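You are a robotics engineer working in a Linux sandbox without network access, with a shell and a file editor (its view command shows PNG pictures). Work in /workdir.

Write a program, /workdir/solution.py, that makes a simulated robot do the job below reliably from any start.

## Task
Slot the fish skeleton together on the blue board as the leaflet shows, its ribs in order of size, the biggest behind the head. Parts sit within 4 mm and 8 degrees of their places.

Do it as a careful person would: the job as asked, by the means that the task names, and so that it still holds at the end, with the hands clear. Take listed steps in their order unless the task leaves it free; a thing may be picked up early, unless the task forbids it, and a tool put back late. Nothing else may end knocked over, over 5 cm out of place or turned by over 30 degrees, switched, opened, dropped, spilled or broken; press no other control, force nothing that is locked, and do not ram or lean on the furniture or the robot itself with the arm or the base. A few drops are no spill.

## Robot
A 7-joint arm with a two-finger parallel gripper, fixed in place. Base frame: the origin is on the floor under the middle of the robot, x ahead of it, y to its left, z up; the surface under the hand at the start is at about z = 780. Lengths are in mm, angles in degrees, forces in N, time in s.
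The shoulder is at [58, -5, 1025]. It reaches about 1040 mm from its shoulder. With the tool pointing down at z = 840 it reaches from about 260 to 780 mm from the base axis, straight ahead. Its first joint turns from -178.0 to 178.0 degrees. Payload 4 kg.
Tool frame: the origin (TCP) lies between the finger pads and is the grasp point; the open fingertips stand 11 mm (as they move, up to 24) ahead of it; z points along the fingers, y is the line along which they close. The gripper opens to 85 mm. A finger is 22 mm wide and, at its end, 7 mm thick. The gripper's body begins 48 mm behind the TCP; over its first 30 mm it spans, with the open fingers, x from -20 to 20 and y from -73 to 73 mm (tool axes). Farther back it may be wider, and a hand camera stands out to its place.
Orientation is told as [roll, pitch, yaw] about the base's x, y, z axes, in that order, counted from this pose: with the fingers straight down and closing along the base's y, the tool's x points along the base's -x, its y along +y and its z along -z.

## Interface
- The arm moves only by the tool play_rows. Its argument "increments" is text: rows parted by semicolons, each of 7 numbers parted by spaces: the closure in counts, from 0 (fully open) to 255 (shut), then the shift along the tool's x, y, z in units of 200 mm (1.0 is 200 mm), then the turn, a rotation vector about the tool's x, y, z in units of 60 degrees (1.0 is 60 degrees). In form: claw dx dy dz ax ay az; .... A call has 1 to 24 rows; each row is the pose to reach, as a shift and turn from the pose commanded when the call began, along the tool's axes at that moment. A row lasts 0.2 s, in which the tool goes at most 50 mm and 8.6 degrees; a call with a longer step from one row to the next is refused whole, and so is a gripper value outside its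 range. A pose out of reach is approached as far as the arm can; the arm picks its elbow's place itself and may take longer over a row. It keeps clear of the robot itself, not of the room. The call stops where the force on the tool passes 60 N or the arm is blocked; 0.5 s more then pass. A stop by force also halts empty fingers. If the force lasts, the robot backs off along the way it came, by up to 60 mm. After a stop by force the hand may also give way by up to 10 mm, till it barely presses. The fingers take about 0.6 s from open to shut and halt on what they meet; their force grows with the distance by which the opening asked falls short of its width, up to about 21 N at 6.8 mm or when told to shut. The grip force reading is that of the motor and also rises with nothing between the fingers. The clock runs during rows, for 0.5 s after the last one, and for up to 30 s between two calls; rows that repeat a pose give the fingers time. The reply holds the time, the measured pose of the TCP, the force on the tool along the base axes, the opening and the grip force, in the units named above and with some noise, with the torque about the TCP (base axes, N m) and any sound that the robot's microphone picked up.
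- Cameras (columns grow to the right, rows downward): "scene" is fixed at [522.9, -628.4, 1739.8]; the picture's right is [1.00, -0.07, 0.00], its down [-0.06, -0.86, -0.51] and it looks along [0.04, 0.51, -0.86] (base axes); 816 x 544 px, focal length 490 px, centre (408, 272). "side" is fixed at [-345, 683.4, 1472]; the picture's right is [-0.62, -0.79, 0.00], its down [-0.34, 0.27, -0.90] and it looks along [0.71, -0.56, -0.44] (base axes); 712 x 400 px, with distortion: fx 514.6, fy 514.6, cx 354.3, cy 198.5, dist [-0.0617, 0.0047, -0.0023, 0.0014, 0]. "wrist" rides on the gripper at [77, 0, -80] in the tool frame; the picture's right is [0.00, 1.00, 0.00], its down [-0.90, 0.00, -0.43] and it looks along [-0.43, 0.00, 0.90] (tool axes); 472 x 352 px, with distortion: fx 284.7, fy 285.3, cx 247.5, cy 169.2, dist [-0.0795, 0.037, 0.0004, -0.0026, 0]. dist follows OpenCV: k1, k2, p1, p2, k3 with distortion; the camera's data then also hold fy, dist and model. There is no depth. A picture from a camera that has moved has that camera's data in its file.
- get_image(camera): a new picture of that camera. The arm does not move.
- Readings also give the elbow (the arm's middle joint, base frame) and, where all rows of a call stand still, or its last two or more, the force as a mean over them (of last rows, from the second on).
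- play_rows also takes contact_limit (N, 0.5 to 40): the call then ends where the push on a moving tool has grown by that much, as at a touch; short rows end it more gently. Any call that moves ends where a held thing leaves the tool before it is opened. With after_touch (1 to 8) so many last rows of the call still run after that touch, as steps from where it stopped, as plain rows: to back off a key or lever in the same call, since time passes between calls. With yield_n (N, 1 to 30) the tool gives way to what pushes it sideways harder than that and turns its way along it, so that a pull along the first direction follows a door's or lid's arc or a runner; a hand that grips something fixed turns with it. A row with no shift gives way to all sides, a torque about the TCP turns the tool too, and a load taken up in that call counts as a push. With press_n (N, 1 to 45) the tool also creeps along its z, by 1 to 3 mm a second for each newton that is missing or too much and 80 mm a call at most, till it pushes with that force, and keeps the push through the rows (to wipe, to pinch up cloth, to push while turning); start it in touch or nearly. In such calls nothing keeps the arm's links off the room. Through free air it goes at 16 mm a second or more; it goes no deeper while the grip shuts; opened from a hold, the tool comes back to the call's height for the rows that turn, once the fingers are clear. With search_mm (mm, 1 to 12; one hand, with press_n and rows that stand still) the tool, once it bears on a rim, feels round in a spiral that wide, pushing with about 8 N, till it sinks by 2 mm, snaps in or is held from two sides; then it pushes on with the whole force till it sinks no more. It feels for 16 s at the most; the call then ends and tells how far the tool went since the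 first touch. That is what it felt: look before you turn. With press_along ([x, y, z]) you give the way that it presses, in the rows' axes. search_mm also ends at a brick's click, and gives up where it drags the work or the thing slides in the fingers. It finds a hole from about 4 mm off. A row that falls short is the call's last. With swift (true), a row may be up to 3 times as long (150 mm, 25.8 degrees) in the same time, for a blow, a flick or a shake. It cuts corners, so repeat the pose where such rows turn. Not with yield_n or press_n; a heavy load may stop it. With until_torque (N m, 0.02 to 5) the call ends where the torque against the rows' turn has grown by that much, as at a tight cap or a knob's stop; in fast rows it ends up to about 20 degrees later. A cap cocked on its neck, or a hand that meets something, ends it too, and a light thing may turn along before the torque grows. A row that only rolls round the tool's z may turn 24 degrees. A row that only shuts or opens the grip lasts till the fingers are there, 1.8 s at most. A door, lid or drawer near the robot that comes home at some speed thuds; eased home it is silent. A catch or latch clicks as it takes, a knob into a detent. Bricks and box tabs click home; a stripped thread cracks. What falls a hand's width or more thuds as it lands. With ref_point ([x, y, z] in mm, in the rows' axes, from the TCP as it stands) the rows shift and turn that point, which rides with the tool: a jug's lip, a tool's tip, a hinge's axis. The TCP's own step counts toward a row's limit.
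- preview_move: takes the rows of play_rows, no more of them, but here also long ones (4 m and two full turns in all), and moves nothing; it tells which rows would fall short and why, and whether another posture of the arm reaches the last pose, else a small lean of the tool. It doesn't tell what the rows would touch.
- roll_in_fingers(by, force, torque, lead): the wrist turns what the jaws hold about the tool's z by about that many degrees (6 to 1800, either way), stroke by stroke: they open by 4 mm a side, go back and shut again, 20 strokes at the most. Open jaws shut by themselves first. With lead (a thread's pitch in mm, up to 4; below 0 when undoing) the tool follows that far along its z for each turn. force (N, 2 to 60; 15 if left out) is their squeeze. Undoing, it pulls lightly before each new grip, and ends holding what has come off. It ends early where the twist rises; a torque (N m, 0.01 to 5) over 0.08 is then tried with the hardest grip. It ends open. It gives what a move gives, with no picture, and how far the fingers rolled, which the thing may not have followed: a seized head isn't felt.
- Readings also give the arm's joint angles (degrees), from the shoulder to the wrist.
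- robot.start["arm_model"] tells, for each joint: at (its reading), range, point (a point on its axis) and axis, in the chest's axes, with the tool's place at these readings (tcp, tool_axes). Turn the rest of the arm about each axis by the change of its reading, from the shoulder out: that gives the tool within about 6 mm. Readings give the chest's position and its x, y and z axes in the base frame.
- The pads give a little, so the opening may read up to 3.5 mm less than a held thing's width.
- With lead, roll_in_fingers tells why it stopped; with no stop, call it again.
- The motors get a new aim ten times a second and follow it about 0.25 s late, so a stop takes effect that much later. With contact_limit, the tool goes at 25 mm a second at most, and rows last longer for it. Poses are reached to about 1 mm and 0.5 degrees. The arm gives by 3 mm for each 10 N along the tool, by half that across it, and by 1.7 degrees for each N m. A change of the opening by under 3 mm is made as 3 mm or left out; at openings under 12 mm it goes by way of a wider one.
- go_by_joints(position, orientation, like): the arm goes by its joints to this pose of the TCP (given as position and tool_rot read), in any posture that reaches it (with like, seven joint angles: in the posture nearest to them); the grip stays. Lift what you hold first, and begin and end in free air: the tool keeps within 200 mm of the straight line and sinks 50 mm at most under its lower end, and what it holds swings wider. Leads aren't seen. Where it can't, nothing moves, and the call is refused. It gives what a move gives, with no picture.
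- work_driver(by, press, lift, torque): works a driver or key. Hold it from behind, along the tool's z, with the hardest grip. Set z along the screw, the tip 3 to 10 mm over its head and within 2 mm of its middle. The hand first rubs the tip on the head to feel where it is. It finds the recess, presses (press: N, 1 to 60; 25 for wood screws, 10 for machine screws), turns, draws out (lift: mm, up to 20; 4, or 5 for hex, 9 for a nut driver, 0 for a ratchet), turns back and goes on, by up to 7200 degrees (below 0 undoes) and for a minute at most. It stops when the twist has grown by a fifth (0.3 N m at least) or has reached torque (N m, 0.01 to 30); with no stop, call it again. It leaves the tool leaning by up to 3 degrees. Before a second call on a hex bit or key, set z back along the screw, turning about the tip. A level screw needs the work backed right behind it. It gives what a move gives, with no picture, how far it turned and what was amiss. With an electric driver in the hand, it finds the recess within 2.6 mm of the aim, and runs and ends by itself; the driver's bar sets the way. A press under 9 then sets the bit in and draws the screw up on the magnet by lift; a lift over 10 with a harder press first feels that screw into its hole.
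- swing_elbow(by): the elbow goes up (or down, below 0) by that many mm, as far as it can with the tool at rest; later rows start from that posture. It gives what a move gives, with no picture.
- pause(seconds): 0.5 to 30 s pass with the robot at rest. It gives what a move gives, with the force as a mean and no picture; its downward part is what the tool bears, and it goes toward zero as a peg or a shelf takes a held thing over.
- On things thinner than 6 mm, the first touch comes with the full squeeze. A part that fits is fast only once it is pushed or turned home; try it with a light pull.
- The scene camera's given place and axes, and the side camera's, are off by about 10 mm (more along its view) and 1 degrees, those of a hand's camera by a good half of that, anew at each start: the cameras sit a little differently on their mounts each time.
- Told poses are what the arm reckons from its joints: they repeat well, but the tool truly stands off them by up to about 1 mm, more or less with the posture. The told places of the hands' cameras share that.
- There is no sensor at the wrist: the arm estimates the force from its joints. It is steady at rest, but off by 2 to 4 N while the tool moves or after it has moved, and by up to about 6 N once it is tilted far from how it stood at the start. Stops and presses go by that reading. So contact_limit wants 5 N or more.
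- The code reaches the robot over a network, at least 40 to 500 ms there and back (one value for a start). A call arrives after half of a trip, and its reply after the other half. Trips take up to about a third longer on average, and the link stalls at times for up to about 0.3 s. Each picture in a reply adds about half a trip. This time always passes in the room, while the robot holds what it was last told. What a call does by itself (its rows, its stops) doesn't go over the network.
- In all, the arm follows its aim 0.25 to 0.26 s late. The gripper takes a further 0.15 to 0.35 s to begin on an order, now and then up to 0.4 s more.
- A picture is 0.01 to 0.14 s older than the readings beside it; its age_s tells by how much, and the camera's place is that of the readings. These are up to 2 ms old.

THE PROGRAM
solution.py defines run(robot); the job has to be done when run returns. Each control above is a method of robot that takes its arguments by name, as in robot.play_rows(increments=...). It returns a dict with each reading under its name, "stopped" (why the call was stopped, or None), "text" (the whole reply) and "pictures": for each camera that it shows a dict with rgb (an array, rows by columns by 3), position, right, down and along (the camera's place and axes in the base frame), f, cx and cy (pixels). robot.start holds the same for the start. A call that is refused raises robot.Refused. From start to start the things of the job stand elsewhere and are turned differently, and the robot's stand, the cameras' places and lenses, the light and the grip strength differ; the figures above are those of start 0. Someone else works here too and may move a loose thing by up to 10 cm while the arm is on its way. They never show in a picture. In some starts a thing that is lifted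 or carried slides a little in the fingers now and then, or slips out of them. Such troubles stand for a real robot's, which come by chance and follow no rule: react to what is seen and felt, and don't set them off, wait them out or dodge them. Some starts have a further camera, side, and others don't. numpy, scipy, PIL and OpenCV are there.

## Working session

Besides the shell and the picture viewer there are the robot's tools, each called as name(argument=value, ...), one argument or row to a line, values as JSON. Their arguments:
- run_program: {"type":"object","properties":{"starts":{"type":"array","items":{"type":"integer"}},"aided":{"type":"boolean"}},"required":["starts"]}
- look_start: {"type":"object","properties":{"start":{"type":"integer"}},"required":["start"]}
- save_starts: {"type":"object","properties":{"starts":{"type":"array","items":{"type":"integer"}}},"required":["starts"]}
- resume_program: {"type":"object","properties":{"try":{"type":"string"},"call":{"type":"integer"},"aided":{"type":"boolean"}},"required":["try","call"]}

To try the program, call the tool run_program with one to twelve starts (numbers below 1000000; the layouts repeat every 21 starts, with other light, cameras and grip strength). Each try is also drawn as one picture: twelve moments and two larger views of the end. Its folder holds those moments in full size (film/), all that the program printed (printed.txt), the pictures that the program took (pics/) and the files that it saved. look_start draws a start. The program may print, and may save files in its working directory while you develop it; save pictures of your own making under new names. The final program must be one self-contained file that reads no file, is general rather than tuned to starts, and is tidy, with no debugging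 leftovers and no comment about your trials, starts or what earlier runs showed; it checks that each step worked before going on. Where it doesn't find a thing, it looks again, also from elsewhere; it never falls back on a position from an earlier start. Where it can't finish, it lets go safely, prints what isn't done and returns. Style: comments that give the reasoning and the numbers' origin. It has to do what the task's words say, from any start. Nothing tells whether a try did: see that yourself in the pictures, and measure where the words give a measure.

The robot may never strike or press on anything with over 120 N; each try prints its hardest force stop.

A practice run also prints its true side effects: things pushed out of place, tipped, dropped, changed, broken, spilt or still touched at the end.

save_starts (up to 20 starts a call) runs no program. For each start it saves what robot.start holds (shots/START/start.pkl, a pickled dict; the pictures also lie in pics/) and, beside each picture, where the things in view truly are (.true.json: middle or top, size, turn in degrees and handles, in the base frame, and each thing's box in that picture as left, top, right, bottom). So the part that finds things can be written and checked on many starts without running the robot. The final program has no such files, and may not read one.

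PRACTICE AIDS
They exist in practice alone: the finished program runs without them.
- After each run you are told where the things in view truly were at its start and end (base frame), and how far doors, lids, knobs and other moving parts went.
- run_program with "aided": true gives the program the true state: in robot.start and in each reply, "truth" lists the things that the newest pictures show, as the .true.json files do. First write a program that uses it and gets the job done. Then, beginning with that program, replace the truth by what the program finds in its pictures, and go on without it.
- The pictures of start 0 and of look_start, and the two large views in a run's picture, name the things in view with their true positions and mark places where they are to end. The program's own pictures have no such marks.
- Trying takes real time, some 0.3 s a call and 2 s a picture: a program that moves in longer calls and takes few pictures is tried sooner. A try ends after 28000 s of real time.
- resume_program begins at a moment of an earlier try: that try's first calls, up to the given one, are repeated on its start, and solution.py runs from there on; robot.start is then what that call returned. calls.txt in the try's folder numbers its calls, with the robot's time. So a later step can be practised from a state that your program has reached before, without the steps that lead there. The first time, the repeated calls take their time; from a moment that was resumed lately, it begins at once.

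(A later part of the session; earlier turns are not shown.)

```bash
cd /workdir; cat src/30_view.py src/40_arm.py
```

```text
# ---------------------------------------------------------------- pictures

def colours_of(rgb):
    """Each pixel's colour class and its tint: log ratios that shade and exposure leave alone."""
    light = np.log(cv2.GaussianBlur(rgb.astype(np.float32), (0, 0), 0.7) + 6)
    tint = np.dstack([light[..., 0] - light[..., 1], light[..., 1] - light[..., 2]])
    # The grey table fills most of every picture and gives the white balance.
    grey = (length(tint) < 0.22) & (light[..., 1] > np.log(70))
    level = np.log(140)
    if grey.mean() > 0.02:
        tint, level = tint - np.median(tint[grey], 0), np.median(light[..., 1][grey])
    hue, strength = np.degrees(np.arctan2(tint[..., 1], tint[..., 0])), length(tint)
    # Measured tints: blue (-0.33, -0.43), yellow (0.26, 0.95), orange (0.68, 0.85),
    # wood (0.34, 0.32), green (-0.45, 0.65). The limits lie halfway between them.
    return np.select(
        [light.max(2) < level - 1.3, strength < 0.22, (hue > -160) & (hue < -95),
         (hue > 100) & (hue < 145), (hue > 66) & (hue <= 100) & (strength > 0.55),
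         (hue > 25) & (hue <= 66) & (tint[..., 0] > 0.56), (hue > 15) & (hue <= 80)],
        [OTHER, TABLE, BLUE, GREEN, YELLOW, ORANGE, WOOD], OTHER), tint


class View:
    """A picture with its camera. `told` is the camera's pose as the robot reports it."""

    def __init__(self, picture, mount=None):
        self.rgb = picture["rgb"]
        self.size = np.array(self.rgb.shape[1::-1])
        self.focal = np.array([picture["f"], picture.get("fy", picture["f"])])
        self.centre = np.array([picture["cx"], picture["cy"]])
        self.dist = np.array(picture.get("dist", np.zeros(5)), float)
        self.told = np.eye(4)
        axes = np.column_stack([picture[k] for k in ("right", "down", "along")])
        self.told[:3, :3] = Rotation.from_matrix(axes).as_matrix()
        self.told[:3, 3] = picture["position"]
        self.camera = self.told if mount is None else self.told @ mount
        self.hand = []      # the fingers, which hide things
        self.colours, self.tint = colours_of(self.rgb)

    def project(self, points, camera=None):
        p = apply(inverse(self.camera if camera is None else camera), points)
        z = np.maximum(p[..., 2], 1e-3)
        # Far outside the picture the lens model folds back, so points are held short of that.
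        x, y = np.clip(p[..., 0] / z, -2, 2), np.clip(p[..., 1] / z, -2, 2)
        k1, k2, p1, p2, k3 = self.dist
        r2 = x * x + y * y
        gain = 1 + r2 * (k1 + r2 * (k2 + r2 * k3))
        bent = [x * gain + 2 * p1 * x * y + p2 * (r2 + 2 * x * x),
                y * gain + p1 * (r2 + 2 * y * y) + 2 * p2 * x * y]
        return np.stack(bent, -1) * self.focal + self.centre

    def rays(self, pixels):
        """Directions, in the base frame, in which pixels look."""
        unit = (np.asarray(pixels, float) - self.centre) / self.focal
        xy = cv2.undistortPoints(unit[:, None], np.eye(3), self.dist)[:, 0] if len(unit) else unit
        return np.c_[xy, np.ones(len(xy))] @ self.camera[:3, :3].T

    def within(self, pixels, margin=0):
        return ((pixels >= margin) & (pixels <= self.size - 1 - margin)).all(-1)

    def colours_at(self, points):
        """The colour seen at points of the base frame; OTHER where they can't be seen."""
        eye, pixels = self.camera[:3, 3], self.project(points)
        seen = self.within(pixels)
        seen[seen] = np.isinf(cast(self.hand, eye, points[seen] - eye)[0])
        column, row = np.round(np.where(seen[:, None], pixels, 0)).astype(int).T
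        return np.where(seen, self.colours[row, column], OTHER)

    def pixels_around(self, points, step=1):
        """A grid of pixels over the box in which the points appear."""
        pixels = self.project(points)
        low = np.clip(pixels.min(0), 0, self.size).astype(int)
        high = np.clip(pixels.max(0) + 1, 0, self.size).astype(int)
        return np.mgrid[low[0]:high[0]:step, low[1]:high[1]:step].reshape(2, -1).T


class Edges:
    """Points on the edges of some bodies that views can see, with the picture across each."""

    STEP = 0.25     # px between samples across an edge

    def __init__(self, views, bodies, others=(), reach=3.0):
        self.views, self.reach = views, reach
        self.offsets = np.arange(-reach - 1, reach + 1.01, self.STEP)
        self.points, pixels, normals = zip(*(self._in_sight(view, bodies, others) for view in views))
        self.slope = np.vstack([self._slopes(*each) for each in zip(views, pixels, normals)])
        self.view_of = np.repeat(np.arange(len(views)), [len(p) for p in pixels])
        self.pixels, self.normals = np.vstack(pixels), np.vstack(normals)

    @staticmethod
    def _in_sight(view, bodies, others):
        eye = view.camera[:3, 3]
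        points, ways = [np.zeros((0, 3))], [np.zeros((0, 3))]
        for plate, place in bodies:
            m = place @ plate.frame
            a, b = apply(m, plate.edges[:, 0]), apply(m, plate.edges[:, 1])
            faces = plate.edges[:, 2:] @ m[:3, :3].T
            facing = (np.einsum("nfi,ni->nf", faces, eye - a) > 0).sum(1)
            # A shallow bend between two visible faces leaves no line in the picture.
            shown = (facing == 1) | ((facing == 2) & ((faces[:, 0] * faces[:, 1]).sum(1) < 0.6))
            a, b = a[shown], b[shown]
            span = np.minimum(length(view.project(a) - view.project(b)), 2 * view.size[0])
            for p, q, count in zip(a, b, np.round(span / 3).astype(int)):
                points.append(p + (np.arange(count)[:, None] + 0.5) / max(count, 1) * (q - p))
                ways.append(np.tile((q - p) / length(q - p), (count, 1)))
        points, ways = np.vstack(points), np.vstack(ways)
        pixels = view.project(points)
        keep = np.flatnonzero(view.within(pixels, 3) & (points[:, 2] > TABLE_Z + 1))
        distance = length(points[keep] - eye)
        depth = cast([*bodies, *others, *view.hand], eye, (points[keep] - eye) / distance[:, None])[0]
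        keep = keep[depth > distance - 0.5]
        points, pixels = points[keep], pixels[keep]
        along = view.project(points + 0.1 * ways[keep]) - pixels
        normals = along[:, ::-1] * [1, -1] / np.maximum(length(along), 1e-9)[:, None]
        # Two edges under 3 px apart blur into one that lies where neither does.
        keep = np.ones(len(points), bool)
        i, j = cKDTree(pixels).query_pairs(3.5, output_type="ndarray").T
        for p, q in ((i, j), (j, i)):
            apart = np.abs(((pixels[q] - pixels[p]) * normals[p]).sum(1))
            keep[p[(apart > 0.7) & (apart < 3.0)]] = False
        return points[keep], pixels[keep], normals[keep]

    def _slopes(self, view, pixels, normals):
        """How fast the colour changes across each edge, from -reach to reach."""
        at = (pixels[:, None, None] + self.offsets[:, None, None] * normals[:, None, None]
              + np.arange(-1.5, 2)[:, None] * (normals[:, ::-1] * [1, -1])[:, None, None])
        image = view.rgb.astype(np.float32)
        colour = np.stack([map_coordinates(image[..., c], [at[..., 1], at[..., 0]], order=1,
                                           mode="nearest").mean(2) for c in range(3)], -1)
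        return length(gaussian_filter1d(colour, 0.6 / self.STEP, axis=1, order=1)) / self.STEP

    def peaks(self):
        """How far off each point the strongest edge within reach lies, and its weight."""
        s = self.slope
        is_peak = (s[:, 1:-1] >= s[:, :-2]) & (s[:, 1:-1] > s[:, 2:])
        away = np.abs(self.offsets[1:-1]) / self.reach
        merit = np.where(is_peak & (away <= 1), s[:, 1:-1] / (1 + away ** 2), 0)
        rows, k = np.arange(len(s)), merit.argmax(1) + 1
        before, top, after = s[rows, k - 1], s[rows, k], s[rows, k + 1]
        shift = 0.5 * (after - before) / np.maximum(2 * top - before - after, 1e-9)
        # Grain and wood figure stay under 4 levels a pixel; edges from 15 on are fully trusted.
        weight = np.clip((top - 4) / 11, 0, 1) * (merit.max(1, initial=0) > 0)
        return self.offsets[k] + np.clip(shift, -1, 1) * self.STEP, weight

    def moved(self, motion, cameras=None):
        """How far the points go across their edges when the bodies move or the cameras do."""
        pixels = np.vstack([view.project(apply(motion, points), cameras and cameras[k])
                            for k, (view, points) in enumerate(zip(self.views, self.points))])
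        return ((pixels - self.pixels) * self.normals).sum(1)


def fit(views, bodies, others, centre, axes, doubt, reach):
    """The motion of the bodies that lays their edges on the pictures', and how well it does.

    `axes` picks the free ones of x, y, z and the three turns in the frame `centre`; `doubt` is
    how far off each may be (mm, degrees), `reach` how far to search (px) along the first three.
    How well is the share of the visible edge points that have an edge of the picture close by.
    It is counted for each axis over the points that tell about it, and the worst counts: a
    board's long sides fit however far it has slid along them.
    """
    doubt = np.asarray(doubt, float)

    def motion(values):
        six = np.zeros(6)
        six[list(axes[:len(values)])] = values
        return centre @ pose(six[:3], six[3:]) @ inverse(centre)

    def edges_at(values, px):
        return Edges(views, [(p, motion(values) @ m) for p, m in bodies], others, px)

    values = np.zeros(len(axes))
    for window in ([reach] if reach > 2 else []) + [2.0, 1.5, 1.2]:
        edges = edges_at(values, window)
        if len(edges.pixels) < 8:
            return np.eye(4), 0.0
        if window > 2:
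            values[:3] = _best_on_grid(edges, motion, doubt[:3])
            continue
        found, weight = edges.peaks()
        undo = inverse(motion(values))
        # Neighbouring points err together, so each counts as good to 0.7 px only.
        values = least_squares(
            lambda v: np.r_[(edges.moved(motion(v) @ undo) - found) * np.sqrt(weight), 0.7 * v / doubt],
            values, loss="soft_l1", f_scale=0.3, max_nfev=12).x
    at = edges.moved(motion(values) @ undo)
    # Several views disagree by the errors of their told poses as well.
    fits = (np.abs(at - found) < (0.7 if len(views) == 1 else 1.0)) & (weight > 0)
    telling = np.array([edges.moved(motion(values + 0.1 * e) @ undo) - at for e in np.eye(len(axes))]) ** 2
    return motion(values), float(np.min(telling @ fits / (telling.sum(1) + 1e-9)))


def _best_on_grid(edges, motion, doubt):
    """Tries all motions within the doubt at once, so that no edge is taken for its neighbour."""
    pick = slice(None, None, len(edges.pixels) // 400 + 1)
    rate = np.array([edges.moved(motion(0.1 * e)) for e in np.eye(len(doubt))])[:, pick] * 10
    merit = gaussian_filter1d(np.minimum(edges.slope[pick], 18), 0.5 / Edges.STEP, axis=1)
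    merit[:, [0, -1]] = 0
    ticks = []
    for limit, px in zip(doubt, np.percentile(np.abs(rate), 80, axis=1)):
        count = int(min(limit * px, edges.reach) / 1.1)
        ticks.append(np.arange(-count, count + 1) * 1.1 / max(px, 1e-6))
    grid = np.stack(np.meshgrid(*ticks), -1).reshape(-1, len(doubt))
    rows, score = np.arange(len(merit)), []
    for chunk in np.array_split(grid, len(grid) // 2000 + 1):
        at = np.round((chunk @ rate - edges.offsets[0]) / Edges.STEP).astype(int)
        score.append(merit[rows, np.clip(at, 0, merit.shape[1] - 1)].mean(1))
    return grid[np.argmax(np.concatenate(score) * (1 - 0.03 * length(grid / doubt)))]


# ---------------------------------------------------------------- the arm

DOWN = pose(turn=(180, 0, 0))       # fingers down, camera on the far side: joint 7 is at 0
TOOL_AT_ZERO = np.diag([-1.0, 1.0, -1.0])
CAMERA = pose((77, 0, -80), (0, -25.5, 0))      # its place and line of sight, from the description
TIP = 24.0                          # the nearly shut fingertips stand this far ahead of the TCP
PAD = 11.0                          # half the width of a finger
FULLY_OPEN = 85.0
SIXTH_LIMIT, SEVENTH_LIMIT = 108.0, 160.0       # joints 6 and 7 end at 117 and 175 degrees


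class Trouble(Exception):
    """A step didn't go as planned; the text says what was seen or felt."""


class Slipped(Trouble):
    """The held part has left the fingers."""


class Moved(Exception):
    """A base has been found somewhere else, so the step has to be planned anew."""


def tip_at(opening):
    """How far the fingertips stand ahead of the TCP; they come forward as they shut."""
    return TIP - 13 * (opening / FULLY_OPEN) ** 2.5


@lru_cache(maxsize=None)
def hand_plates(opening):
    """Pads, linkages, gripper base with its cable box, camera and wrist module, from pictures."""
    inner, tip = opening / 2, tip_at(opening)
    across = pose(turn=np.full(3, 120 / np.sqrt(3)))    # outlines in the tool's y-z plane
    pad = [(inner, tip), (inner + 7, tip), (inner + 12.5, tip - 6), (inner + 12.5, tip - 38),
           (inner, tip - 38)]
    linkage = [(inner, tip - 38), (inner + 12.5, tip - 38), (inner + 30, tip - 45),
               (inner + 35, tip - 52), (61 + 0.28 * inner, -66 - 0.4 * inner), (36, -100), (0, -100),
               (0, -48)]
    blocks = ((box(-8, -191, 92, 216), 76), (box(68, -100, 60, 36), 30), (box(40, -150, 80, 36), 100))
    return ([Plate([[(side * y, z) for y, z in ring]], thick, OTHER, OTHER, across)
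             for ring, thick in ((pad, 2 * PAD), (linkage, 36)) for side in (1, -1)]
            + [Plate([ring], thick, OTHER, OTHER, pose(turn=(90, 0, 0))) for ring, thick in blocks])


def hand_bodies(tool, opening):
    return [(plate, tool) for plate in hand_plates(round(2 * opening) / 2)]


def heading_and_lean(tool):
    """Splits an orientation into a turn about the vertical and a lean about a level axis."""
    axis = np.cross([0, 0, -1.0], tool[:3, 2])
    lean = axis / max(length(axis), 1e-9) * np.degrees(np.arctan2(length(axis), -tool[2, 2]))
    return yaw_of(pose(turn=-lean) @ tool), lean


def tool_pose(position, heading, lean=(0, 0, 0)):
    return pose(position, lean) @ flat(yaw=heading) @ DOWN


class Arm:
    """Moves to poses in the base frame and keeps the newest readings."""

    def __init__(self, robot):
        self.robot = robot
        model = robot.start["arm_model"]
        joints = np.array(model["point"]) + robot.start["chest position"]
        tcp = np.array(model["tcp"]) + robot.start["chest position"]
        self.shoulder = np.r_[joints[0, :2], joints[1, 2]]
        self.hand_length = length(joints[5] - tcp)
        self.upper, self.fore = length(joints[3] - joints[1]), length(joints[5] - joints[3])
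        # 4 mm short of the stretched arm, where the elbow still bends by 12 degrees.
        self.span = self.upper + self.fore - 4
        self.claw, self.holding = 0, False
        self._read(robot.start, known=False)

    def _read(self, reply, known):
        """Keeps a reply, and the estimate of the commanded pose from which rows count.

        Each move lands about 0.5 mm off at random, so the commanded pose is carried along and
        only drawn towards the readings; after a stop it is taken from them anew.
        """
        self.reply, self.width = reply, reply["width"]
        self.tool = pose(reply["position"])
        self.tool[:3, :3] = Rotation.from_euler("xyz", reply["tool_rot"], degrees=True).as_matrix() @ TOOL_AT_ZERO
        error = inverse(self.aim) @ self.tool if known else None
        if not known or length(error[:3, 3]) > 6:
            self.aim, self.readings = self.tool, 1
        else:
            self.readings = min(self.readings + 1, 8)
            self.aim = self.aim @ pose(error[:3, 3] / self.readings, turn_of(error) / self.readings)
        return reply

    def call(self, control, **arguments):
        try:
            return control(**arguments)
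        except self.robot.Refused as refusal:
            raise Trouble("the robot refused a move: %s" % refusal) from None

    def azimuth(self, position):
        return np.degrees(np.arctan2(position[1] - self.shoulder[1], position[0] - self.shoulder[0]))

    def outward_lean(self, position, angle):
        return apply(flat(yaw=self.azimuth(position)), (0, -angle, 0))

    def overreach(self, tool):
        """How far the wrist would lie beyond the arm's span."""
        return length(apply(tool, (0, 0, -self.hand_length)) - self.shoulder) - self.span

    def wrist_joints(self, tool):
        """How far joints 5, 6 and 7 are from their middles at a pose, with the elbow on top."""
        line = apply(tool, (0, 0, -self.hand_length)) - self.shoulder
        left, reach = np.array([-line[1], line[0], 0]) / length(line[:2]), length(line)
        bend = np.arccos(np.clip((self.fore ** 2 + reach ** 2 - self.upper ** 2) / (2 * self.fore * reach), -1, 1))
        forearm = line * np.cos(bend) + np.cross(left, line) * np.sin(bend)
        hinge = np.cross(forearm, tool[:3, 2])
        return angle_between(hinge, left), angle_between(forearm, tool[:3, 2]), angle_between(hinge, -tool[:3, 1])

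    def strain(self, tool):
        """How far joint 7 is from its middle at a pose; infinite where the arm can't take it."""
        if not -0.6 * self.span < self.overreach(tool) < 0.1:       # the elbow bends by 135 degrees at most
            return np.inf
        fifth, sixth, seventh = self.wrist_joints(tool)
        # Under 15 degrees in joint 6 the wrist is nearly straight and its other joints race.
        return seventh if fifth < 150 and 15 < sixth < SIXTH_LIMIT and seventh < SEVENTH_LIMIT else np.inf

    def within_reach(self, tool):
        """The pose, leaning outwards about the TCP just as far as the arm's span and joint 6 need."""
        position = tool[:3, 3].copy()
        for _ in range(40):
            # A degree brings the wrist 5.4 mm nearer at most.
            angle = max(self.overreach(tool) / 5.5, (self.wrist_joints(tool)[1] - SIXTH_LIMIT - 1) / 2)
            if angle < 0.01:
                break
            tool = turned_about(position, self.outward_lean(position, max(angle, 0.02))) @ tool
        return tool

    def rows_to(self, start, goal, step):
        """Poses along the straight line, turning the way that keeps joint 7 off its ends."""
        (h0, lean0), (h1, lean1) = heading_and_lean(start), heading_and_lean(goal)
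        p0, p1 = start[:3, 3], goal[:3, 3]
        h0 = self.azimuth(p0) + wrap(h0 - self.azimuth(p0))
        h1 = self.azimuth(p1) + wrap(h1 - self.azimuth(p1))
        count = int(max(length(p1 - p0) / step, np.hypot(h1 - h0, length(lean1 - lean0)) / 6)) + 1
        while True:
            rows = [self.within_reach(tool_pose(p0 + u * (p1 - p0), h0 + u * (h1 - h0),
                                                lean0 + u * (lean1 - lean0)))
                    for u in np.linspace(0, 1, count + 1)]
            if count > 200 or all(length(turn_of(inverse(a) @ b)) < 7.5 for a, b in zip(rows, rows[1:])):
                return rows[1:]
            count += count // 3 + 1

    def play(self, rows, **options):
        """Runs poses as rows; tells whether all of them ran."""
        for first in range(0, len(rows), 24):
            steps = [inverse(self.aim) @ row for row in rows[first:first + 24]]
            text = "; ".join("%d " % self.claw + " ".join(
                "%.6f" % v for v in np.r_[s[:3, 3] / 200, turn_of(s) / 60]) for s in steps)
            reply = self.call(self.robot.play_rows, increments=text, **options)
            self.aim = self.aim @ steps[-1]
            ran = not reply["stopped"] and "out of reach" not in reply["text"]
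            self._read(reply, known=ran and "press_n" not in options)
            if self.holding and ("left the tool" in (reply["stopped"] or "") or self.width < PLY / 2):
                raise Slipped("it slipped out of the fingers")
            if not ran:
                return False
        return True

    def move(self, *goals, step=40.0, opening=None):
        """Goes through the goals in free air and comes to rest at the last."""
        if opening is not None:
            self.claw = self.claw_for(opening)
        rows = [self.aim]
        for goal in goals:
            rows += self.rows_to(rows[-1], goal, step)
        # One more row lets the arm, which follows 0.25 s late, stand before a picture.
        if not self.play(rows[1:] + rows[-1:]):
            raise Trouble("the arm stopped on its way: %s" % (self.reply["stopped"] or "out of reach"))

    def feel(self, goal, step, limit):
        """Creeps to the goal; tells whether it got there without a touch of `limit` N."""
        return self.play(self.rows_to(self.aim, goal, step), contact_limit=limit)

    @staticmethod
    def claw_for(opening):
        """Counts for an opening: 220 gives 11.2 mm, and each count less 0.345 mm more."""
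        return 255 if opening == 0 else int(np.clip(round(220 - (opening - 11.2) / 0.345), 0, 255))

    def grip(self, opening):
        self.claw, self.holding = self.claw_for(opening), False
        self.play([self.aim] * 2)
        self.holding = opening == 0 and self.width > PLY / 2

    def take_posture(self):
        """Brings the elbow on top and joint 7 to its middle, from where all the table is in reach."""
        azimuth = self.azimuth(self.tool[:3, 3])
        position = apply(flat(*self.shoulder[:2], yaw=azimuth), (480, 0, TABLE_Z + 370))
        self.play([self.aim @ pose((0, 0, -k * 30)) for k in (1, 2, 3)])
        self._read(self.call(self.robot.go_by_joints, position=position.tolist(), like=[azimuth, 25, 0, 65, 0, 90, 0],
                             orientation=[0, 0, wrap(azimuth + 180)]), known=False)

    def raise_elbow(self):
        """The elbow sinks to the side over many moves, and the wrist's joints then come to their ends."""
        if abs(self.reply["joint angles"][2]) > 35:
            self._read(self.call(self.robot.swing_elbow, by=200), known=False)

    def looking_at(self, target, distance, heading, lean=(0, 0, 0)):
        """The pose from which the wrist camera has the target in its middle."""
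        for _ in range(4):
            turned = tool_pose((0, 0, 0), heading, lean)
            tool = self.within_reach(pose(target - apply(turned @ CAMERA, (0, 0, distance))) @ turned)
            heading, lean = heading_and_lean(tool)
        return tool
```

```bash
cd /workdir; cat src/50_find.py
```

```text
# ---------------------------------------------------------------- finding things

class Part:
    """A plywood part. `seat` is its pose on `base`.

    Without a base it is in the hand, and `seat` is its pose there, or it is lost, and `seat` is
    where it was last known to be.
    """

    def __init__(self, name, plate, base, seat):
        self.name, self.plate, self.base, self.seat = name, plate, None, seat
        self.put(base, seat)

    def put(self, base, seat):
        if self.base is not None:
            self.base.parts.remove(self)
        self.base, self.seat = base, seat
        if base is not None:
            base.parts.append(self)

    @property
    def place(self):
        return self.seat if self.base is None else self.base.place @ self.seat

    @property
    def middle(self):
        return apply(self.place, self.plate.middle)


class Base:
    """The board, the strip, a block or the table, with the parts that stand in it or lie on it."""

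    def __init__(self, name, plate, slots=()):
        self.name, self.plate, self.slots = name, plate, slots
        self.place, self.parts = np.eye(4), []

    def bodies(self, place=None):
        place = self.place if place is None else place
        return [(self.plate, place)] + [(part.plate, place @ part.seat) for part in self.parts]


def standing(x, y, yaw):
    return flat(x, y, -SLOT_DEPTH, yaw)


def new_block(count):
    """A block with its prop and seaweed. Its slots are those of the ribs, then the prop's."""
    slots = [standing(38 * (k - (count - 1) / 2), -32, 90) for k in range(count)] + [standing(-45, 50, 90)]
    block = Base("block of %d ribs" % count, block_plate(count), slots)
    Part("prop", PROP, block, slots[-1])
    Part("seaweed", WEED, block, standing(40, 50, 0))
    return block


def new_strip():
    strip = Base("strip", STRIP, [standing(x, 0, 0) for x in range(-160, 161, 80)])
    Part("backbone", SPINE, strip, standing(0, 0, 0))
    return strip


CELL = 5.0      # mm, of the map on which the table and the bases are searched
MAP_X, MAP_Y = np.arange(-300, 1100, CELL), np.arange(-1000, 1000, CELL)


def colour_map(views, height):
    """A function that gives, for each cell at that height, the share of views with some colours."""
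    ground = np.stack(np.meshgrid(MAP_X, MAP_Y, [height], indexing="ij"), -1).reshape(-1, 3)
    seen = np.array([view.colours_at(ground) for view in views]).reshape(-1, len(MAP_X), len(MAP_Y))
    looks = np.maximum((seen != OTHER).sum(0), 1)
    return lambda *colours: (np.isin(seen, colours).sum(0) / looks).astype(np.float32)


def table_plate(views):
    """As much of the table as the views show: the hull of the largest grey patch."""
    grey = (colour_map(views, TABLE_Z)(TABLE) > 0.6).astype(np.uint8)
    patches = cv2.findContours(cv2.morphologyEx(grey, cv2.MORPH_OPEN, np.ones((7, 7))),
                               cv2.RETR_EXTERNAL, cv2.CHAIN_APPROX_SIMPLE)[0]
    j, i = cv2.convexHull(max(patches, key=cv2.contourArea))[:, 0].T
    return Plate([np.c_[MAP_X[i], MAP_Y[j]]], 2, TABLE, TABLE, flat(z=TABLE_Z - 1))


def rough_places(views, base, count):
    """Where a patch of the base's size and colour lies on the table, the likeliest first."""
    share = colour_map(views, BASE_Z)
    own = share(base.plate.face)
    inner = own + 0.7 * share(*{part.plate.face for part in base.parts} - {base.plate.face}, -1)
    inner += 0.7 * share(ORANGE) * (base.plate is not STRIP) * (base.plate.face == WOOD) - share(TABLE)
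    outer = share(TABLE) - own
    half = base.plate.high[:2]
    size = int(length(half) / CELL) + 5
    offsets = np.stack(np.meshgrid(*[np.arange(-size, size + 1) * CELL] * 2, [0], indexing="ij"), -1)[:, :, 0]
    best, best_yaw = np.full(own.shape, -np.inf), np.zeros(own.shape)
    for yaw in np.arange(0, 180, 2.5):
        beyond = (np.abs(apply(flat(yaw=-yaw), offsets)[..., :2]) - half).max(2)
        patch, border = (beyond < 0).astype(np.float32), ((beyond > 3) & (beyond < 18)).astype(np.float32)
        score = (cv2.filter2D(inner, -1, patch / patch.sum(), borderType=cv2.BORDER_CONSTANT)
                 + cv2.filter2D(outer, -1, 0.5 * border / border.sum(), borderType=cv2.BORDER_CONSTANT))
        best_yaw[score > best], best = yaw, np.maximum(best, score)
    places = []
    while len(places) < count and best.max() > 0.7:     # a clear view of the base scores 1.3 to 1.5
        i, j = np.unravel_index(best.argmax(), best.shape)
        places.append(flat(MAP_X[i], MAP_Y[j], BASE_Z, best_yaw[i, j]))
        best[np.hypot(*np.meshgrid(MAP_X - MAP_X[i], MAP_Y - MAP_Y[j], indexing="ij")) < 120] = -np.inf
    return places


def slot_centres(view, board):
    """The board's slots as dark spots in its blue: (point on the board, pixel) for each in sight."""
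    blue = (view.colours == BLUE).astype(np.uint8)
    if blue.sum() < 500:
        return []
    level = view.rgb[..., 2].astype(np.float32)
    top = ((blue > 0) & (level > 0.68 * np.median(level[blue > 0]))).astype(np.uint8)
    count, labels, stats, centres = cv2.connectedComponentsWithStats(1 - top)
    holes = np.array([centres[k] for k in range(1, count) if 25 < stats[k, cv2.CC_STAT_AREA] < 3000
                      and view.within(stats[k, :2], 1) and view.within(stats[k, :2] + stats[k, 2:4], 1)])
    pairs = []
    if len(holes):
        eye, rays = view.camera[:3, 3], view.rays(holes)
        on_board = apply(inverse(board), eye + rays * ((BASE_Z - eye[2]) / rays[:, 2:]))
        for slot in BOARD_SLOTS:
            away = length(on_board - slot)
            if away.min() < 40:     # the slots are 98 mm apart or more
                pairs.append((slot, holes[away.argmin()]))
    return pairs


def calibrate(views, board):
    """The wrist camera's true place on its mount and the board's pose, from views of the board.

    Turning the hand tells the two apart. Returns them and the share of the edges that fit.
    """
    # The mount is off by about 6 mm and 0.6 degrees; the table's height is good to 0.5 mm.
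    doubt = np.array([8, 8, 8, 1, 1, 1, 50, 50, 0.3, 20])

    def unpack(v):
        return pose(v[:3], v[3:6]), board @ flat(*v[6:10])

    pairs = [(view, slot, pixel) for view in views for slot, pixel in slot_centres(view, board)]
    if len(pairs) < 1.5 * len(views):
        return np.eye(4), board, 0.0

    def slot_misses(v):
        mount, place = unpack(v)
        return np.r_[np.ravel([view.project(apply(place, slot), view.told @ mount) - pixel
                               for view, slot, pixel in pairs]), 0.5 * v / doubt]

    values = least_squares(slot_misses, np.zeros(10), loss="soft_l1").x
    # Each told pose has its own error, of about 0.3 mm and 0.05 degrees.
    values = np.r_[values, np.zeros(6 * len(views))]
    doubt = np.r_[doubt, np.tile([0.3, 0.3, 0.3, 0.05, 0.05, 0.05], len(views))]

    def cameras(v):
        return [view.told @ unpack(v)[0] @ pose(e[:3], e[3:]) for view, e in zip(views, v[10:].reshape(-1, 6))]

    for window in (2.0, 1.2):
        place = unpack(values)[1]
        for view, camera in zip(views, cameras(values)):
            view.camera = camera
        edges = Edges(views, [(BOARD, place)], reach=window)
        found, weight = edges.peaks()

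        def edge_misses(v):
            return edges.moved(unpack(v)[1] @ inverse(place), cameras(v)) - found

        values = least_squares(lambda v: np.r_[edge_misses(v) * np.sqrt(weight), 0.5 * v / doubt],
                               values, loss="soft_l1", f_scale=0.5, max_nfev=10).x
    fits = (np.abs(edge_misses(values)) < 0.7) & (weight > 0)
    counts = [np.bincount(edges.view_of, weights, len(views)) for weights in (fits, None)]
    return *unpack(values), np.min(counts[0] / np.maximum(counts[1], 1))


def rib_costs(views, block):
    """For each slot of a block and each rib size: how many pixels would speak against it."""
    corners = [(x, y, z) for x in (-90, 90) for y in (-62, -2) for z in (0, 130)]
    seen, fixed, depths, colours = [], [], [], []
    for view in views:
        pixels = view.pixels_around(apply(block.place, corners), 2)
        eye, rays = view.camera[:3, 3], view.rays(pixels)
        seen.append(view.colours[pixels[:, 1], pixels[:, 0]])
        fixed.append(cast(block.bodies() + view.hand, eye, rays))
        drawn = [[cast([(rib, block.place @ seat)], eye, rays) for rib in RIBS] for seat in block.slots[:-1]]
        depths.append(np.array([[d[0] for d in row] for row in drawn]))
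        colours.append(np.array([[d[2] for d in row] for row in drawn]))
    seen, depths, colours = np.concatenate(seen), np.concatenate(depths, 2), np.concatenate(colours, 2)
    fixed_depth, _, fixed_colour = (np.concatenate(part) for part in zip(*fixed))
    counts = (seen != OTHER) & (fixed_colour != OTHER)
    slots, pixels = np.arange(len(block.slots) - 1), np.arange(len(seen))

    def against(sizes):
        depth = np.vstack([fixed_depth, depths[slots, sizes]])
        drawn = np.vstack([fixed_colour, colours[slots, sizes]])[depth.argmin(0), pixels]
        return np.sum(counts & (drawn != seen))

    # Ribs hide each other, so each slot is tried in turn with the best guess for the others.
    sizes, costs = np.full(len(slots), len(RIBS) - 1), np.zeros((len(slots), len(RIBS)))
    for slot in np.tile(slots, 3):
        costs[slot] = [against(np.where(slots == slot, size, sizes)) for size in range(len(RIBS))]
        sizes[slot] = costs[slot].argmin()
    return costs - costs.min(1, keepdims=True)


class Clues:
    """What a view tells about a part of some colour whose place isn't known.

    A pixel counts 1 where it shows that colour and no known body accounts for it, and -1 where
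    it shows another colour. Every second pixel is enough.
    """

    def __init__(self, view, bodies, colour):
        self.view = view
        seen = view.colours[::2, ::2]
        pixels = 2 * np.indices(seen.shape).reshape(2, -1).T[:, ::-1]
        self.depth, which, drawn = (each.reshape(seen.shape) for each in cast(
            bodies + view.hand, view.camera[:3, 3], view.rays(pixels)))

        def near(mask):
            return cv2.dilate(mask.astype(np.uint8), np.ones((3, 3))) > 0

        # Bare wood may be the part's rim, and the colour of a known part may hide it.
        value = np.select([(seen == OTHER) | near(drawn == OTHER), (seen == colour) & ~near(drawn == colour),
                           (seen == WOOD) & ~near(drawn == WOOD), seen == colour], [0, 1, 0.5, 0.2], -1)
        on_base = np.isin(which, [k for k, (plate, _) in enumerate(bodies) if plate.thick > PLY])
        on_wood = on_base & (seen == WOOD) & (drawn == WOOD)
        if colour == WOOD and on_wood.any():
            # A prop on a block shows only by being paler: by 0.05 in this measure.
            red = cv2.GaussianBlur(view.tint[..., 0] - 0.7 * view.tint[..., 1], (0, 0), 1.5)[::2, ::2]
            value[on_wood] = np.clip((np.median(red[on_wood]) - red[on_wood]) / 0.025 - 1, -1, 1)
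        self.sharp, self.soft = (cv2.GaussianBlur(value, (0, 0), px) for px in (0.7, 2.5))

    def at(self, points, soft=False):
        """The clues at points of the base frame; 0 where they are out of sight."""
        camera = self.view.camera
        pixels = self.view.project(points)
        seen = self.view.within(pixels, 1)
        column, row = np.moveaxis(np.round(pixels * seen[..., None] / 2).astype(int), -1, 0)
        seen &= (points - camera[:3, 3]) @ camera[:3, 2] < self.depth[row, column] + 3
        return (self.soft if soft else self.sharp)[row, column] * seen


def likely_spots(clues, aim, table):
    """The middles of the lumps of space over the table on which the views agree, largest first."""
    space = np.moveaxis(np.mgrid[-300:301:6, -300:301:6, 3:180:6], 0, -1) + [aim[0], aim[1], TABLE_Z]
    over_table = table.inside(space[:, :, 0].reshape(-1, 3)).reshape(space.shape[:2] + (1,))
    votes = np.array([each.at(space) for each in clues])
    lumps, _ = label((votes.sum(0) > 1.4) & (votes.min(0) > -0.5) & over_table, np.ones((3, 3, 3)))
    sizes = np.bincount(lumps.ravel())[1:]
    return [space[lumps == k + 1].mean(0) for k in np.argsort(-sizes)[:3] if sizes[k] >= 10]


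def likely_places(clues, plate, spot, guess):
    """Poses near a spot in which the plate covers the clues and nothing around it does.

    Many random turns are tried, and the best of them are improved by ever smaller random steps.
    """
    spacing = np.sqrt(np.prod((plate.high - plate.low)[:2]) / 200)
    points, outside = plate.grid(spacing, 2 * spacing)
    inner, ring = outside == 0, (outside > 0.25 * spacing) & (outside < 1.3 * spacing)
    points, inner = points[inner | ring] - plate.middle, inner[inner | ring]

    def scores(turns, middles, soft):
        at = points @ turns.transpose(0, 2, 1) + middles[:, None]
        total = -np.maximum(TABLE_Z - at[:, inner, 2].min(1), 0) / 10
        for each in clues:
            way = middles - each.view.camera[:3, 3]
            facing = np.abs((way * turns[:, :, 1]).sum(1)) / length(way)
            value = each.at(at, soft)
            total += (0.3 + 0.7 * facing) * (value[:, inner].mean(1) + 0.4)
            total -= facing * (0.4 + 0.7 * np.maximum(value[:, ~inner], 0).mean(1))
        return total

    random = np.random.default_rng(0)
    turns = Rotation.from_quat(random.normal(size=(1500, 4))).as_matrix()
    best = np.argsort(-scores(turns, np.tile(spot, (len(turns), 1)), True))[:24]
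    turns = np.vstack([turns[best], [guess[:3, :3]]])
    middles = np.vstack([np.tile(spot, (len(best), 1)), apply(guess, plate.middle)])
    each = np.arange(len(turns))
    for size in np.geomspace(1, 0.06, 16):
        steps = random.normal(size=(len(turns), 18, 6)) * size * [6, 6, 6, 0.2, 0.2, 0.2]
        steps[:, :2] = 0
        steps[:, 1, 4] = np.pi      # end for end, which a rib's outline hardly shows
        new_turns = np.repeat(turns, 18, 0) @ Rotation.from_rotvec(steps[..., 3:].reshape(-1, 3)).as_matrix()
        new_middles = (middles[:, None] + steps[..., :3]).reshape(-1, 3)
        score = scores(new_turns, new_middles, size > 0.45)
        best = 18 * each + score.reshape(-1, 18).argmax(1)
        turns, middles = new_turns[best], new_middles[best]
    places = []
    for k in np.argsort(-score[best]):
        place = pose(middles[k] - turns[k] @ plate.middle, Rotation.from_matrix(turns[k]).as_rotvec(degrees=True))
        if len(places) < 4 and all(max(offset(plate, place, other)) > 6 for other in places):
            places.append(place)
    return places


def offset(plate, place, other):
    """By how many mm and degrees two poses of a part differ; but for the backbone, both faces are alike."""
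    flips = (0,) if plate is SPINE else (0, 180)
    return (length(apply(place, plate.middle) - apply(other, plate.middle)),
            min(length(turn_of(inverse(place) @ other @ flat(yaw=flip))) for flip in flips))



def levelled(plate, place):
    """The pose turned about the part's middle so that its faces are level."""
    normal = place[:3, 1] * (1 if place[2, 1] > 0 else -1)
    axis = np.cross(normal, UP)
    return turned_about(apply(place, plate.middle), axis / max(length(axis), 1e-9) * angle_between(normal, UP)) @ place
```

```bash
cd /workdir; cat src/55_scene.py
```

```text
# ---------------------------------------------------------------- what is where

GOOD_FIT = 0.5      # true poses fit with 0.63 and more, false ones with 0.36 and less


class Scene:
    """Knows where the bases and the parts are, and looks with the wrist camera to keep it so."""

    def __init__(self, robot, arm):
        self.robot, self.arm = robot, arm
        self.mount, self.held = np.eye(4), None
        self.board, self.table = Base("board", BOARD), Base("table", None)
        self.strip, self.blocks = new_strip(), [new_block(5), new_block(4)]
        self.bases = [self.board, self.strip, *self.blocks]
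        self.parts = [part for base in self.bases for part in base.parts]

    @property
    def lost(self):
        return [part for part in self.parts if part.base is None and part is not self.held]

    def standing_parts(self, but=None):
        return [part for part in self.parts if part.base is not None and part is not but]

    def bodies(self, but=()):
        return [(thing.plate, thing.place) for thing in self.bases + self.standing_parts() if thing not in but]

    def final_seats(self, part):
        """Where the leaflet puts the part on the board, and how deep it slides in there."""
        spine = flat(z=FORK_Z - SLOT_DEPTH - NOTCH_Z)
        if part.plate is SPINE:
            return [spine], PROP.high[1] - FORK_Z + 24      # its belly hangs 24 mm under the notches' tops
        if part.plate in RIBS:
            half = part.plate.high[1] / 2
            seats, depth = [spine @ flat(RIB_X[RIBS.index(part.plate)], 0, SPINE_Z - half, 90)], half + BAR
        else:
            slots, yaw = (BOARD_SLOTS[:2], 90) if part.plate is PROP else (BOARD_SLOTS[2:], 0)
            seats, depth = [standing(x, y, yaw) for x, y, _ in slots], SLOT_DEPTH
        return [seat @ flat(yaw=flip) for seat in seats for flip in (0, 180)], depth

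    def is_placed(self, part):
        return part.base is self.board and any(np.allclose(part.seat, seat) for seat in self.final_seats(part)[0])

    # Moving over the things and taking pictures

    def top(self):
        """The height of the highest part; before they are known, that of the tallest rib in its block."""
        return max([BASE_Z - SLOT_DEPTH + RIBS[0].high[1]]
                   + [apply(part.place, part.plate.border)[:, 2].max() for part in self.standing_parts()])

    def lowest(self, tools, opening=0):
        """The lowest height that the hand, or what it holds, has in any of the poses."""
        points = [plate.border for plate, _ in hand_bodies(None, opening)]
        if self.held is not None:
            points.append(apply(self.held.seat, self.held.plate.border))
        return min(apply(tool, np.vstack(points))[:, 2].min() for tool in tools)

    def go(self, goal, opening=None, stay_up=False):
        """Rises till all is 20 mm below, crosses over and comes down to the goal."""
        arm = self.arm
        height = floor = self.top() + 20
        for _ in range(3):
            ends = [not_below(end, height) for end in (arm.aim, goal)]
            height += max(floor - self.lowest([arm.within_reach(ends[0])] + arm.rows_to(*ends, 80)), 0)
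        ends = [not_below(end, height) for end in (arm.aim, goal)]
        arm.move(*ends, *([] if stay_up else [goal]), opening=opening)
        arm.raise_elbow()

    def snap(self):
        view = View(self.robot.get_image(camera="wrist")["pictures"]["wrist"], self.mount)
        view.hand = hand_bodies(self.arm.tool, self.arm.width)[:4]
        if self.held is not None:
            view.hand.append((self.held.plate, self.arm.tool @ self.held.seat))
        return view

    def viewpoint(self, target, distance, turn=0.0, lean=0.0, slant=0.0):
        """A pose over all things that looks at the target.

        The hand is turned from the arm's direction, leans along that, and slants the camera's way.
        """
        arm = self.arm
        heading = arm.azimuth(target) + turn
        leaning = arm.outward_lean(target, lean) + apply(flat(yaw=heading), (0, slant, 0))
        for further in range(0, 500, 10):
            tool = arm.looking_at(target, distance + further, heading, leaning)
            if self.lowest([tool], arm.width) > self.top() + 6:
                break
        return tool

    def look(self, *where, **how):
        self.go(self.viewpoint(*where, **how))
        return self.snap()

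    def look_around(self, target, distance):
        """Pictures of the target from both sides, from behind, from above and from the front."""
        views = []
        for turn, lean, slant in ((-100, 0, 20), (0, 0, 0), (0, 25, 0), (0, 58, 0), (100, 0, 20)):
            for share in (1, 0):
                tool = self.viewpoint(target, distance, turn, lean * (1 + share) / 2, slant * share)
                if np.isfinite(self.arm.strain(tool)):
                    self.go(tool)
                    views.append(self.snap())
                    break
        return views

    def facing(self, base):
        """The hand's turn at which the base's length runs across the picture."""
        return wrap(2 * (yaw_of(base.place) + 90 - self.arm.azimuth(base.place[:3, 3]))) / 2

    def whole_view(self, base, turn=0.0):
        """A picture of all of the base, slanting so that the faces of its parts show."""
        distance, lean = (400, 48) if base is self.strip else (350, 0) if base is self.board else (280, 0)
        return self.look(base.place[:3, 3] + [0, 0, 30], distance, self.facing(base) + turn, lean)

    # The bases

    def track(self, base, view, doubt, place, others, axes=(0, 1, 5), bare=False):
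        """The base's pose in a view, given one that is good to `doubt` mm, and how well it fits."""
        bodies = base.bodies(place)
        # Props and seaweeds lean in the board's slots, and from close by that would mislead.
        loose = [PROP, WEED, SPINE, *RIBS] if bare else [PROP, WEED] if base is self.board else []
        hiding = others + [body for body in bodies if body[0] in loose]
        bodies = [body for body in bodies if body[0] not in loose]
        reach = 1.5 + doubt * view.focal[0] / max(view.camera[2, 3] - BASE_Z, 100)
        doubts = [doubt if axis < 3 else np.degrees(doubt / base.plate.high[0]) / 2 for axis in axes]
        motion, quality = fit([view], bodies, hiding, place, axes, doubts, reach)
        if doubt > 10 and quality < 0.8:        # from so far off, the first fit may stop short
            return self.track(base, view, 3, motion @ place, others, axes, bare)
        return motion @ place, quality

    def follow(self, base, view, doubt=10, bare=False):
        """Corrects the base's pose from a view; tells whether it lies about where it lay."""
        # Looking along the board or the strip, the camera doesn't see how far along them it is.
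        lengthwise = base not in self.blocks and abs(base.place[:3, 0] @ view.camera[:3, 0]) < 0.5
        place, quality = self.track(base, view, doubt, base.place, self.bodies([base, *base.parts]),
                                    (1, 5) if lengthwise else (0, 1, 5), bare)
        note("follow", base.name, (inverse(base.place) @ place)[:2, 3], wrap(yaw_of(place) - yaw_of(base.place)), quality)
        if quality >= GOOD_FIT:
            base.place = place
        return quality >= GOOD_FIT

    def find_again(self, base):
        """Looks at the base, and for it from further up and from either side if it has been moved."""
        old, views = base.place, []
        for side in (None, 0, 20, -20):
            if side is not None:
                views.append(self.look(apply(flat(yaw=side), old[:3, 3]), 500, lean=20))
                rough = min(rough_places(views, base, 3), key=lambda m: length(m[:2, 3] - old[:2, 3]), default=old)
                if length(rough[:2, 3] - old[:2, 3]) > 180:
                    continue
                base.place = rough @ flat(yaw=180 * (abs(wrap(yaw_of(rough) - yaw_of(old))) > 90))
            view = self.whole_view(base)
            # Its parts may have fallen out, so its own edges are tried as well.
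            if self.follow(base, view, 20) or self.follow(base, view, 20, bare=True):
                return view
            base.place = old
        raise Trouble("the %s isn't to be seen" % base.name)

    def survey(self):
        """Sweeps the table until all four bases have been seen; returns the blocks' rough places."""
        views = []
        for azimuth in (0, 36, -36, -72, 72):
            views.append(self.look(apply(flat(*self.arm.shoulder[:2], yaw=azimuth), (580, 0, BASE_Z)), 500, lean=20))
            if len(views) >= 3:
                boards = rough_places(views, self.board, 1)
                strips = rough_places(views, self.strip, 1)
                blocks = rough_places(views, self.blocks[0], 2)
                if len(boards + strips + blocks) == 4:
                    self.board.place, self.strip.place = boards[0], strips[0]
                    self.table.plate = table_plate(views)
                    return blocks
        raise Trouble("the board, the strip and two blocks weren't all found")

    def calibrate(self):
        facing = self.facing(self.board)
        views = [self.look(apply(self.board.place, (x, 0, 0)), distance, facing + turn, lean)
                 for x, distance, turn, lean in ((-140, 260, -120, 0), (140, 260, -120, 0), (140, 250, 0, 0),
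                                                 (0, 340, 0, 22), (-140, 250, 0, 0), (-140, 260, 120, 0),
                                                 (140, 260, 120, 0))]
        mount, place, quality = calibrate(views, self.board.place)
        note("calibrated", mount[:3, 3], turn_of(mount), place[:3, 3], yaw_of(place), quality)
        if quality < 0.6:
            raise Trouble("the board's edges didn't fit in all views")
        self.mount, self.board.place = mount, place

    def identify(self, candidates, place, view):
        """Which of the candidates lies at a rough place, and which way round."""
        tries = [(*self.track(base, view, 22, place @ flat(yaw=flip), []), base)
                 for base in candidates for flip in (0, 180)]
        note("identify", [(t[2].name, round(t[1], 2)) for t in tries])
        place, quality, base = max(tries, key=lambda t: t[1])
        if quality < 0.55:      # the wrong block, or the wrong way round, fits with up to 0.53
            raise Trouble("the %s didn't fit where it was seen" % base.name)
        base.place = place
        return base

    def read_ribs(self, places):
        """Tells the blocks apart and finds which rib stands in which slot."""
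        left, costs, seats = list(self.blocks), [], []
        for place in places:
            view = self.look(place[:3, 3] + [0, 0, 30], 300, lean=12)
            block = self.identify(left, place, view)
            left.remove(block)
            row = apply(block.place, (0, -32, 50))
            views = [view] + [self.look(row, 270, self.facing(block) + turn) for turn in (-45, 45)]
            place, quality = self.track(block, views[-1], 2, block.place, [])
            note("block again", quality)
            if quality < 0.4:
                raise Trouble("the %s was moved while its ribs were measured" % block.name)
            block.place = place
            costs.append(rib_costs(views, block))
            seats += [(block, seat) for seat in block.slots[:-1]]
        costs = np.vstack(costs)
        note('rib margins', np.sort(costs, 1)[:, 1])
        for size, slot in zip(*linear_sum_assignment(costs.T)):
            self.parts.append(Part("rib %d" % (size + 1), RIBS[size], *seats[slot]))

    def explore(self):
        """Finds everything, and puts the parts into the leaflet's order."""
        places = self.survey()
        self.calibrate()
        self.identify([self.strip], self.strip.place, self.whole_view(self.strip))
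        self.read_ribs(places)
        # The board is the same both ways round; take the way in which the backbone lies ready.
        if abs(wrap(yaw_of(self.board.place) - yaw_of(self.strip.place))) > 90:
            self.board.place = self.board.place @ flat(yaw=180)
        self.parts.sort(key=lambda part: ([PROP, WEED, SPINE, *RIBS].index(part.plate),
                                          apply(inverse(self.board.place), part.middle)[0]))

    # The parts

    def refine(self, part, place, views, reach, doubt=(3, 3, 3, 4, 4, 4)):
        """The part's pose near the given one as the views' edges have it, and how well it fits."""
        motion, quality = fit(views, [(part.plate, place)], self.bodies([part]), place @ pose(part.plate.middle),
                              (0, 2, 1, 3, 4, 5), doubt, reach)
        return motion @ place, quality

    def is_seen(self, part, views):
        """Whether the views show the part where it is thought to be."""
        place, quality = self.refine(part, part.place, views, 2, (1.5, 1, 1, 2, 2, 1.5))
        away, turned = offset(part.plate, place, part.place)
        note("seen", part.name, away, turned, quality)
        return quality >= GOOD_FIT and away < 2.5 and turned < 4

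    def inspect(self, base, parts):
        """Looks at the base from several sides till the parts are seen in it; any that isn't is lost."""
        # From the tail's side first, where the newest rib stands in front.
        side = np.sign(wrap(yaw_of(base.place) - self.arm.azimuth(base.place[:3, 3]) - self.facing(base)))
        parts, views = list(parts), []
        for turn in (0, 25, -25) if base is self.strip else (45, -45, 80):
            view = self.whole_view(base, side * turn)
            views = views + [view] if self.follow(base, view) else [self.find_again(base)]
            parts = [part for part in parts if not self.is_seen(part, views)]
            if not parts:
                break
        for part in parts:
            part.put(None, part.place)

    def review(self, spot):
        """Makes sure again of everything near a spot at which something has gone wrong."""
        def is_near(thing):
            return length(apply(thing.place, thing.plate.border)[:, :2] - spot[:2]).min() < 160

        for part in list(filter(is_near, self.table.parts)):
            part.put(None, part.place)
        for base in filter(is_near, self.bases):
            if base.parts:
                self.inspect(base, base.parts)
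            else:
                self.find_again(base)
        self.seek()

    def floor(self, points):
        """The height of the table or of the base under each point."""
        over = [base.plate.inside(apply(inverse(base.place), points)) for base in self.bases]
        return np.where(np.any(over, 0), BASE_Z, TABLE_Z)

    def at_rest(self, part, place):
        """A pose from pictures, made to lie on what is under it; None if nothing bears it.

        Pictures give heights to about 1.5 mm. Those on the leaflet seem to be parts in the air.
        """
        middle, border = apply(place, part.plate.middle), apply(place, part.plate.border)
        height = middle[2] - self.floor([middle])[0] - PLY / 2
        if abs(height) < 2.5 and np.ptp(border[:, 2]) < PLY + 4:
            return raised(levelled(part.plate, place), -height)
        if border[:, 2].min() < TABLE_Z - 4:
            return None
        borne = ((border[:, 2] - self.floor(border)).min() < 4
                 or Obstacles(self.standing_parts(), self.bases).gap([(part.plate, place)], 4) < 4)
        return raised(place, max(TABLE_Z - border[:, 2].min(), 0)) if borne else None

    def settle(self, part, place):
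        """Notes a part that has been found: in its seat if it is well within the job's 4 mm and 8 degrees."""
        for seat in self.final_seats(part)[0]:
            away, turned = offset(part.plate, place, self.board.place @ seat)
            if away < 3.2 and turned < 6.5:
                return part.put(self.board, seat)
        part.put(self.table, place)

    def seek(self):
        """Looks for the lost parts: where they were last, where they seem to be, then all over the table."""
        last, hints, tried = [(part, part.middle) for part in self.lost], [], []
        wide = [apply(flat(*self.arm.shoulder[:2], yaw=azimuth), (580, 0, TABLE_Z)) for azimuth in range(-70, 71, 35)]
        wide.sort(key=lambda aim: min((length(aim - middle) for _, middle in last), default=0))
        while self.lost and len(tried) < 14:
            close = [aim for aim in [middle for part, middle in last if part.base is None] + hints
                     if all(length(aim - old) > 25 for old in tried)]
            if not close and not wide:
                break
            tried.append(close[0] if close else wide.pop(0))
            hints += self.pick_out(self.look_around(tried[-1], 320 if close else 480), tried[-1], bool(close))

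    def pick_out(self, views, aim, close):
        """Settles the lost parts that the views show well; returns spots that need a closer look."""
        spots = []
        for colour in sorted({part.plate.face for part in self.lost}) if len(views) > 1 else ():
            clues = [Clues(view, self.bodies(), colour) for view in views]
            for spot in likely_spots(clues, aim, self.table.plate):
                if close and length(spot[:2] - aim[:2]) < 130:
                    tries = [(*self.refine(part, place, views, 3), part) for part in self.lost
                             if part.plate.face == colour
                             for place in likely_places(clues, part.plate, spot, part.place)]
                    for place, quality, part in sorted(tries, key=lambda each: -each[1]):
                        resting = self.at_rest(part, place) if quality >= GOOD_FIT else None
                        note("FOUND" if resting is not None else "not found", part.name, spot, apply(place, part.plate.middle), place[:3, 2], place[:3, 1], quality, [t[1] for t in tries])
                        if resting is not None:
                            self.settle(part, resting)
                            return self.pick_out(views, aim, close)
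                        if quality < GOOD_FIT:
                            break
                # Further out there is only the leaflet.
                if length(spot[:2] - self.arm.shoulder[:2]) < 850:
                    spots.append(spot)
        return spots
```

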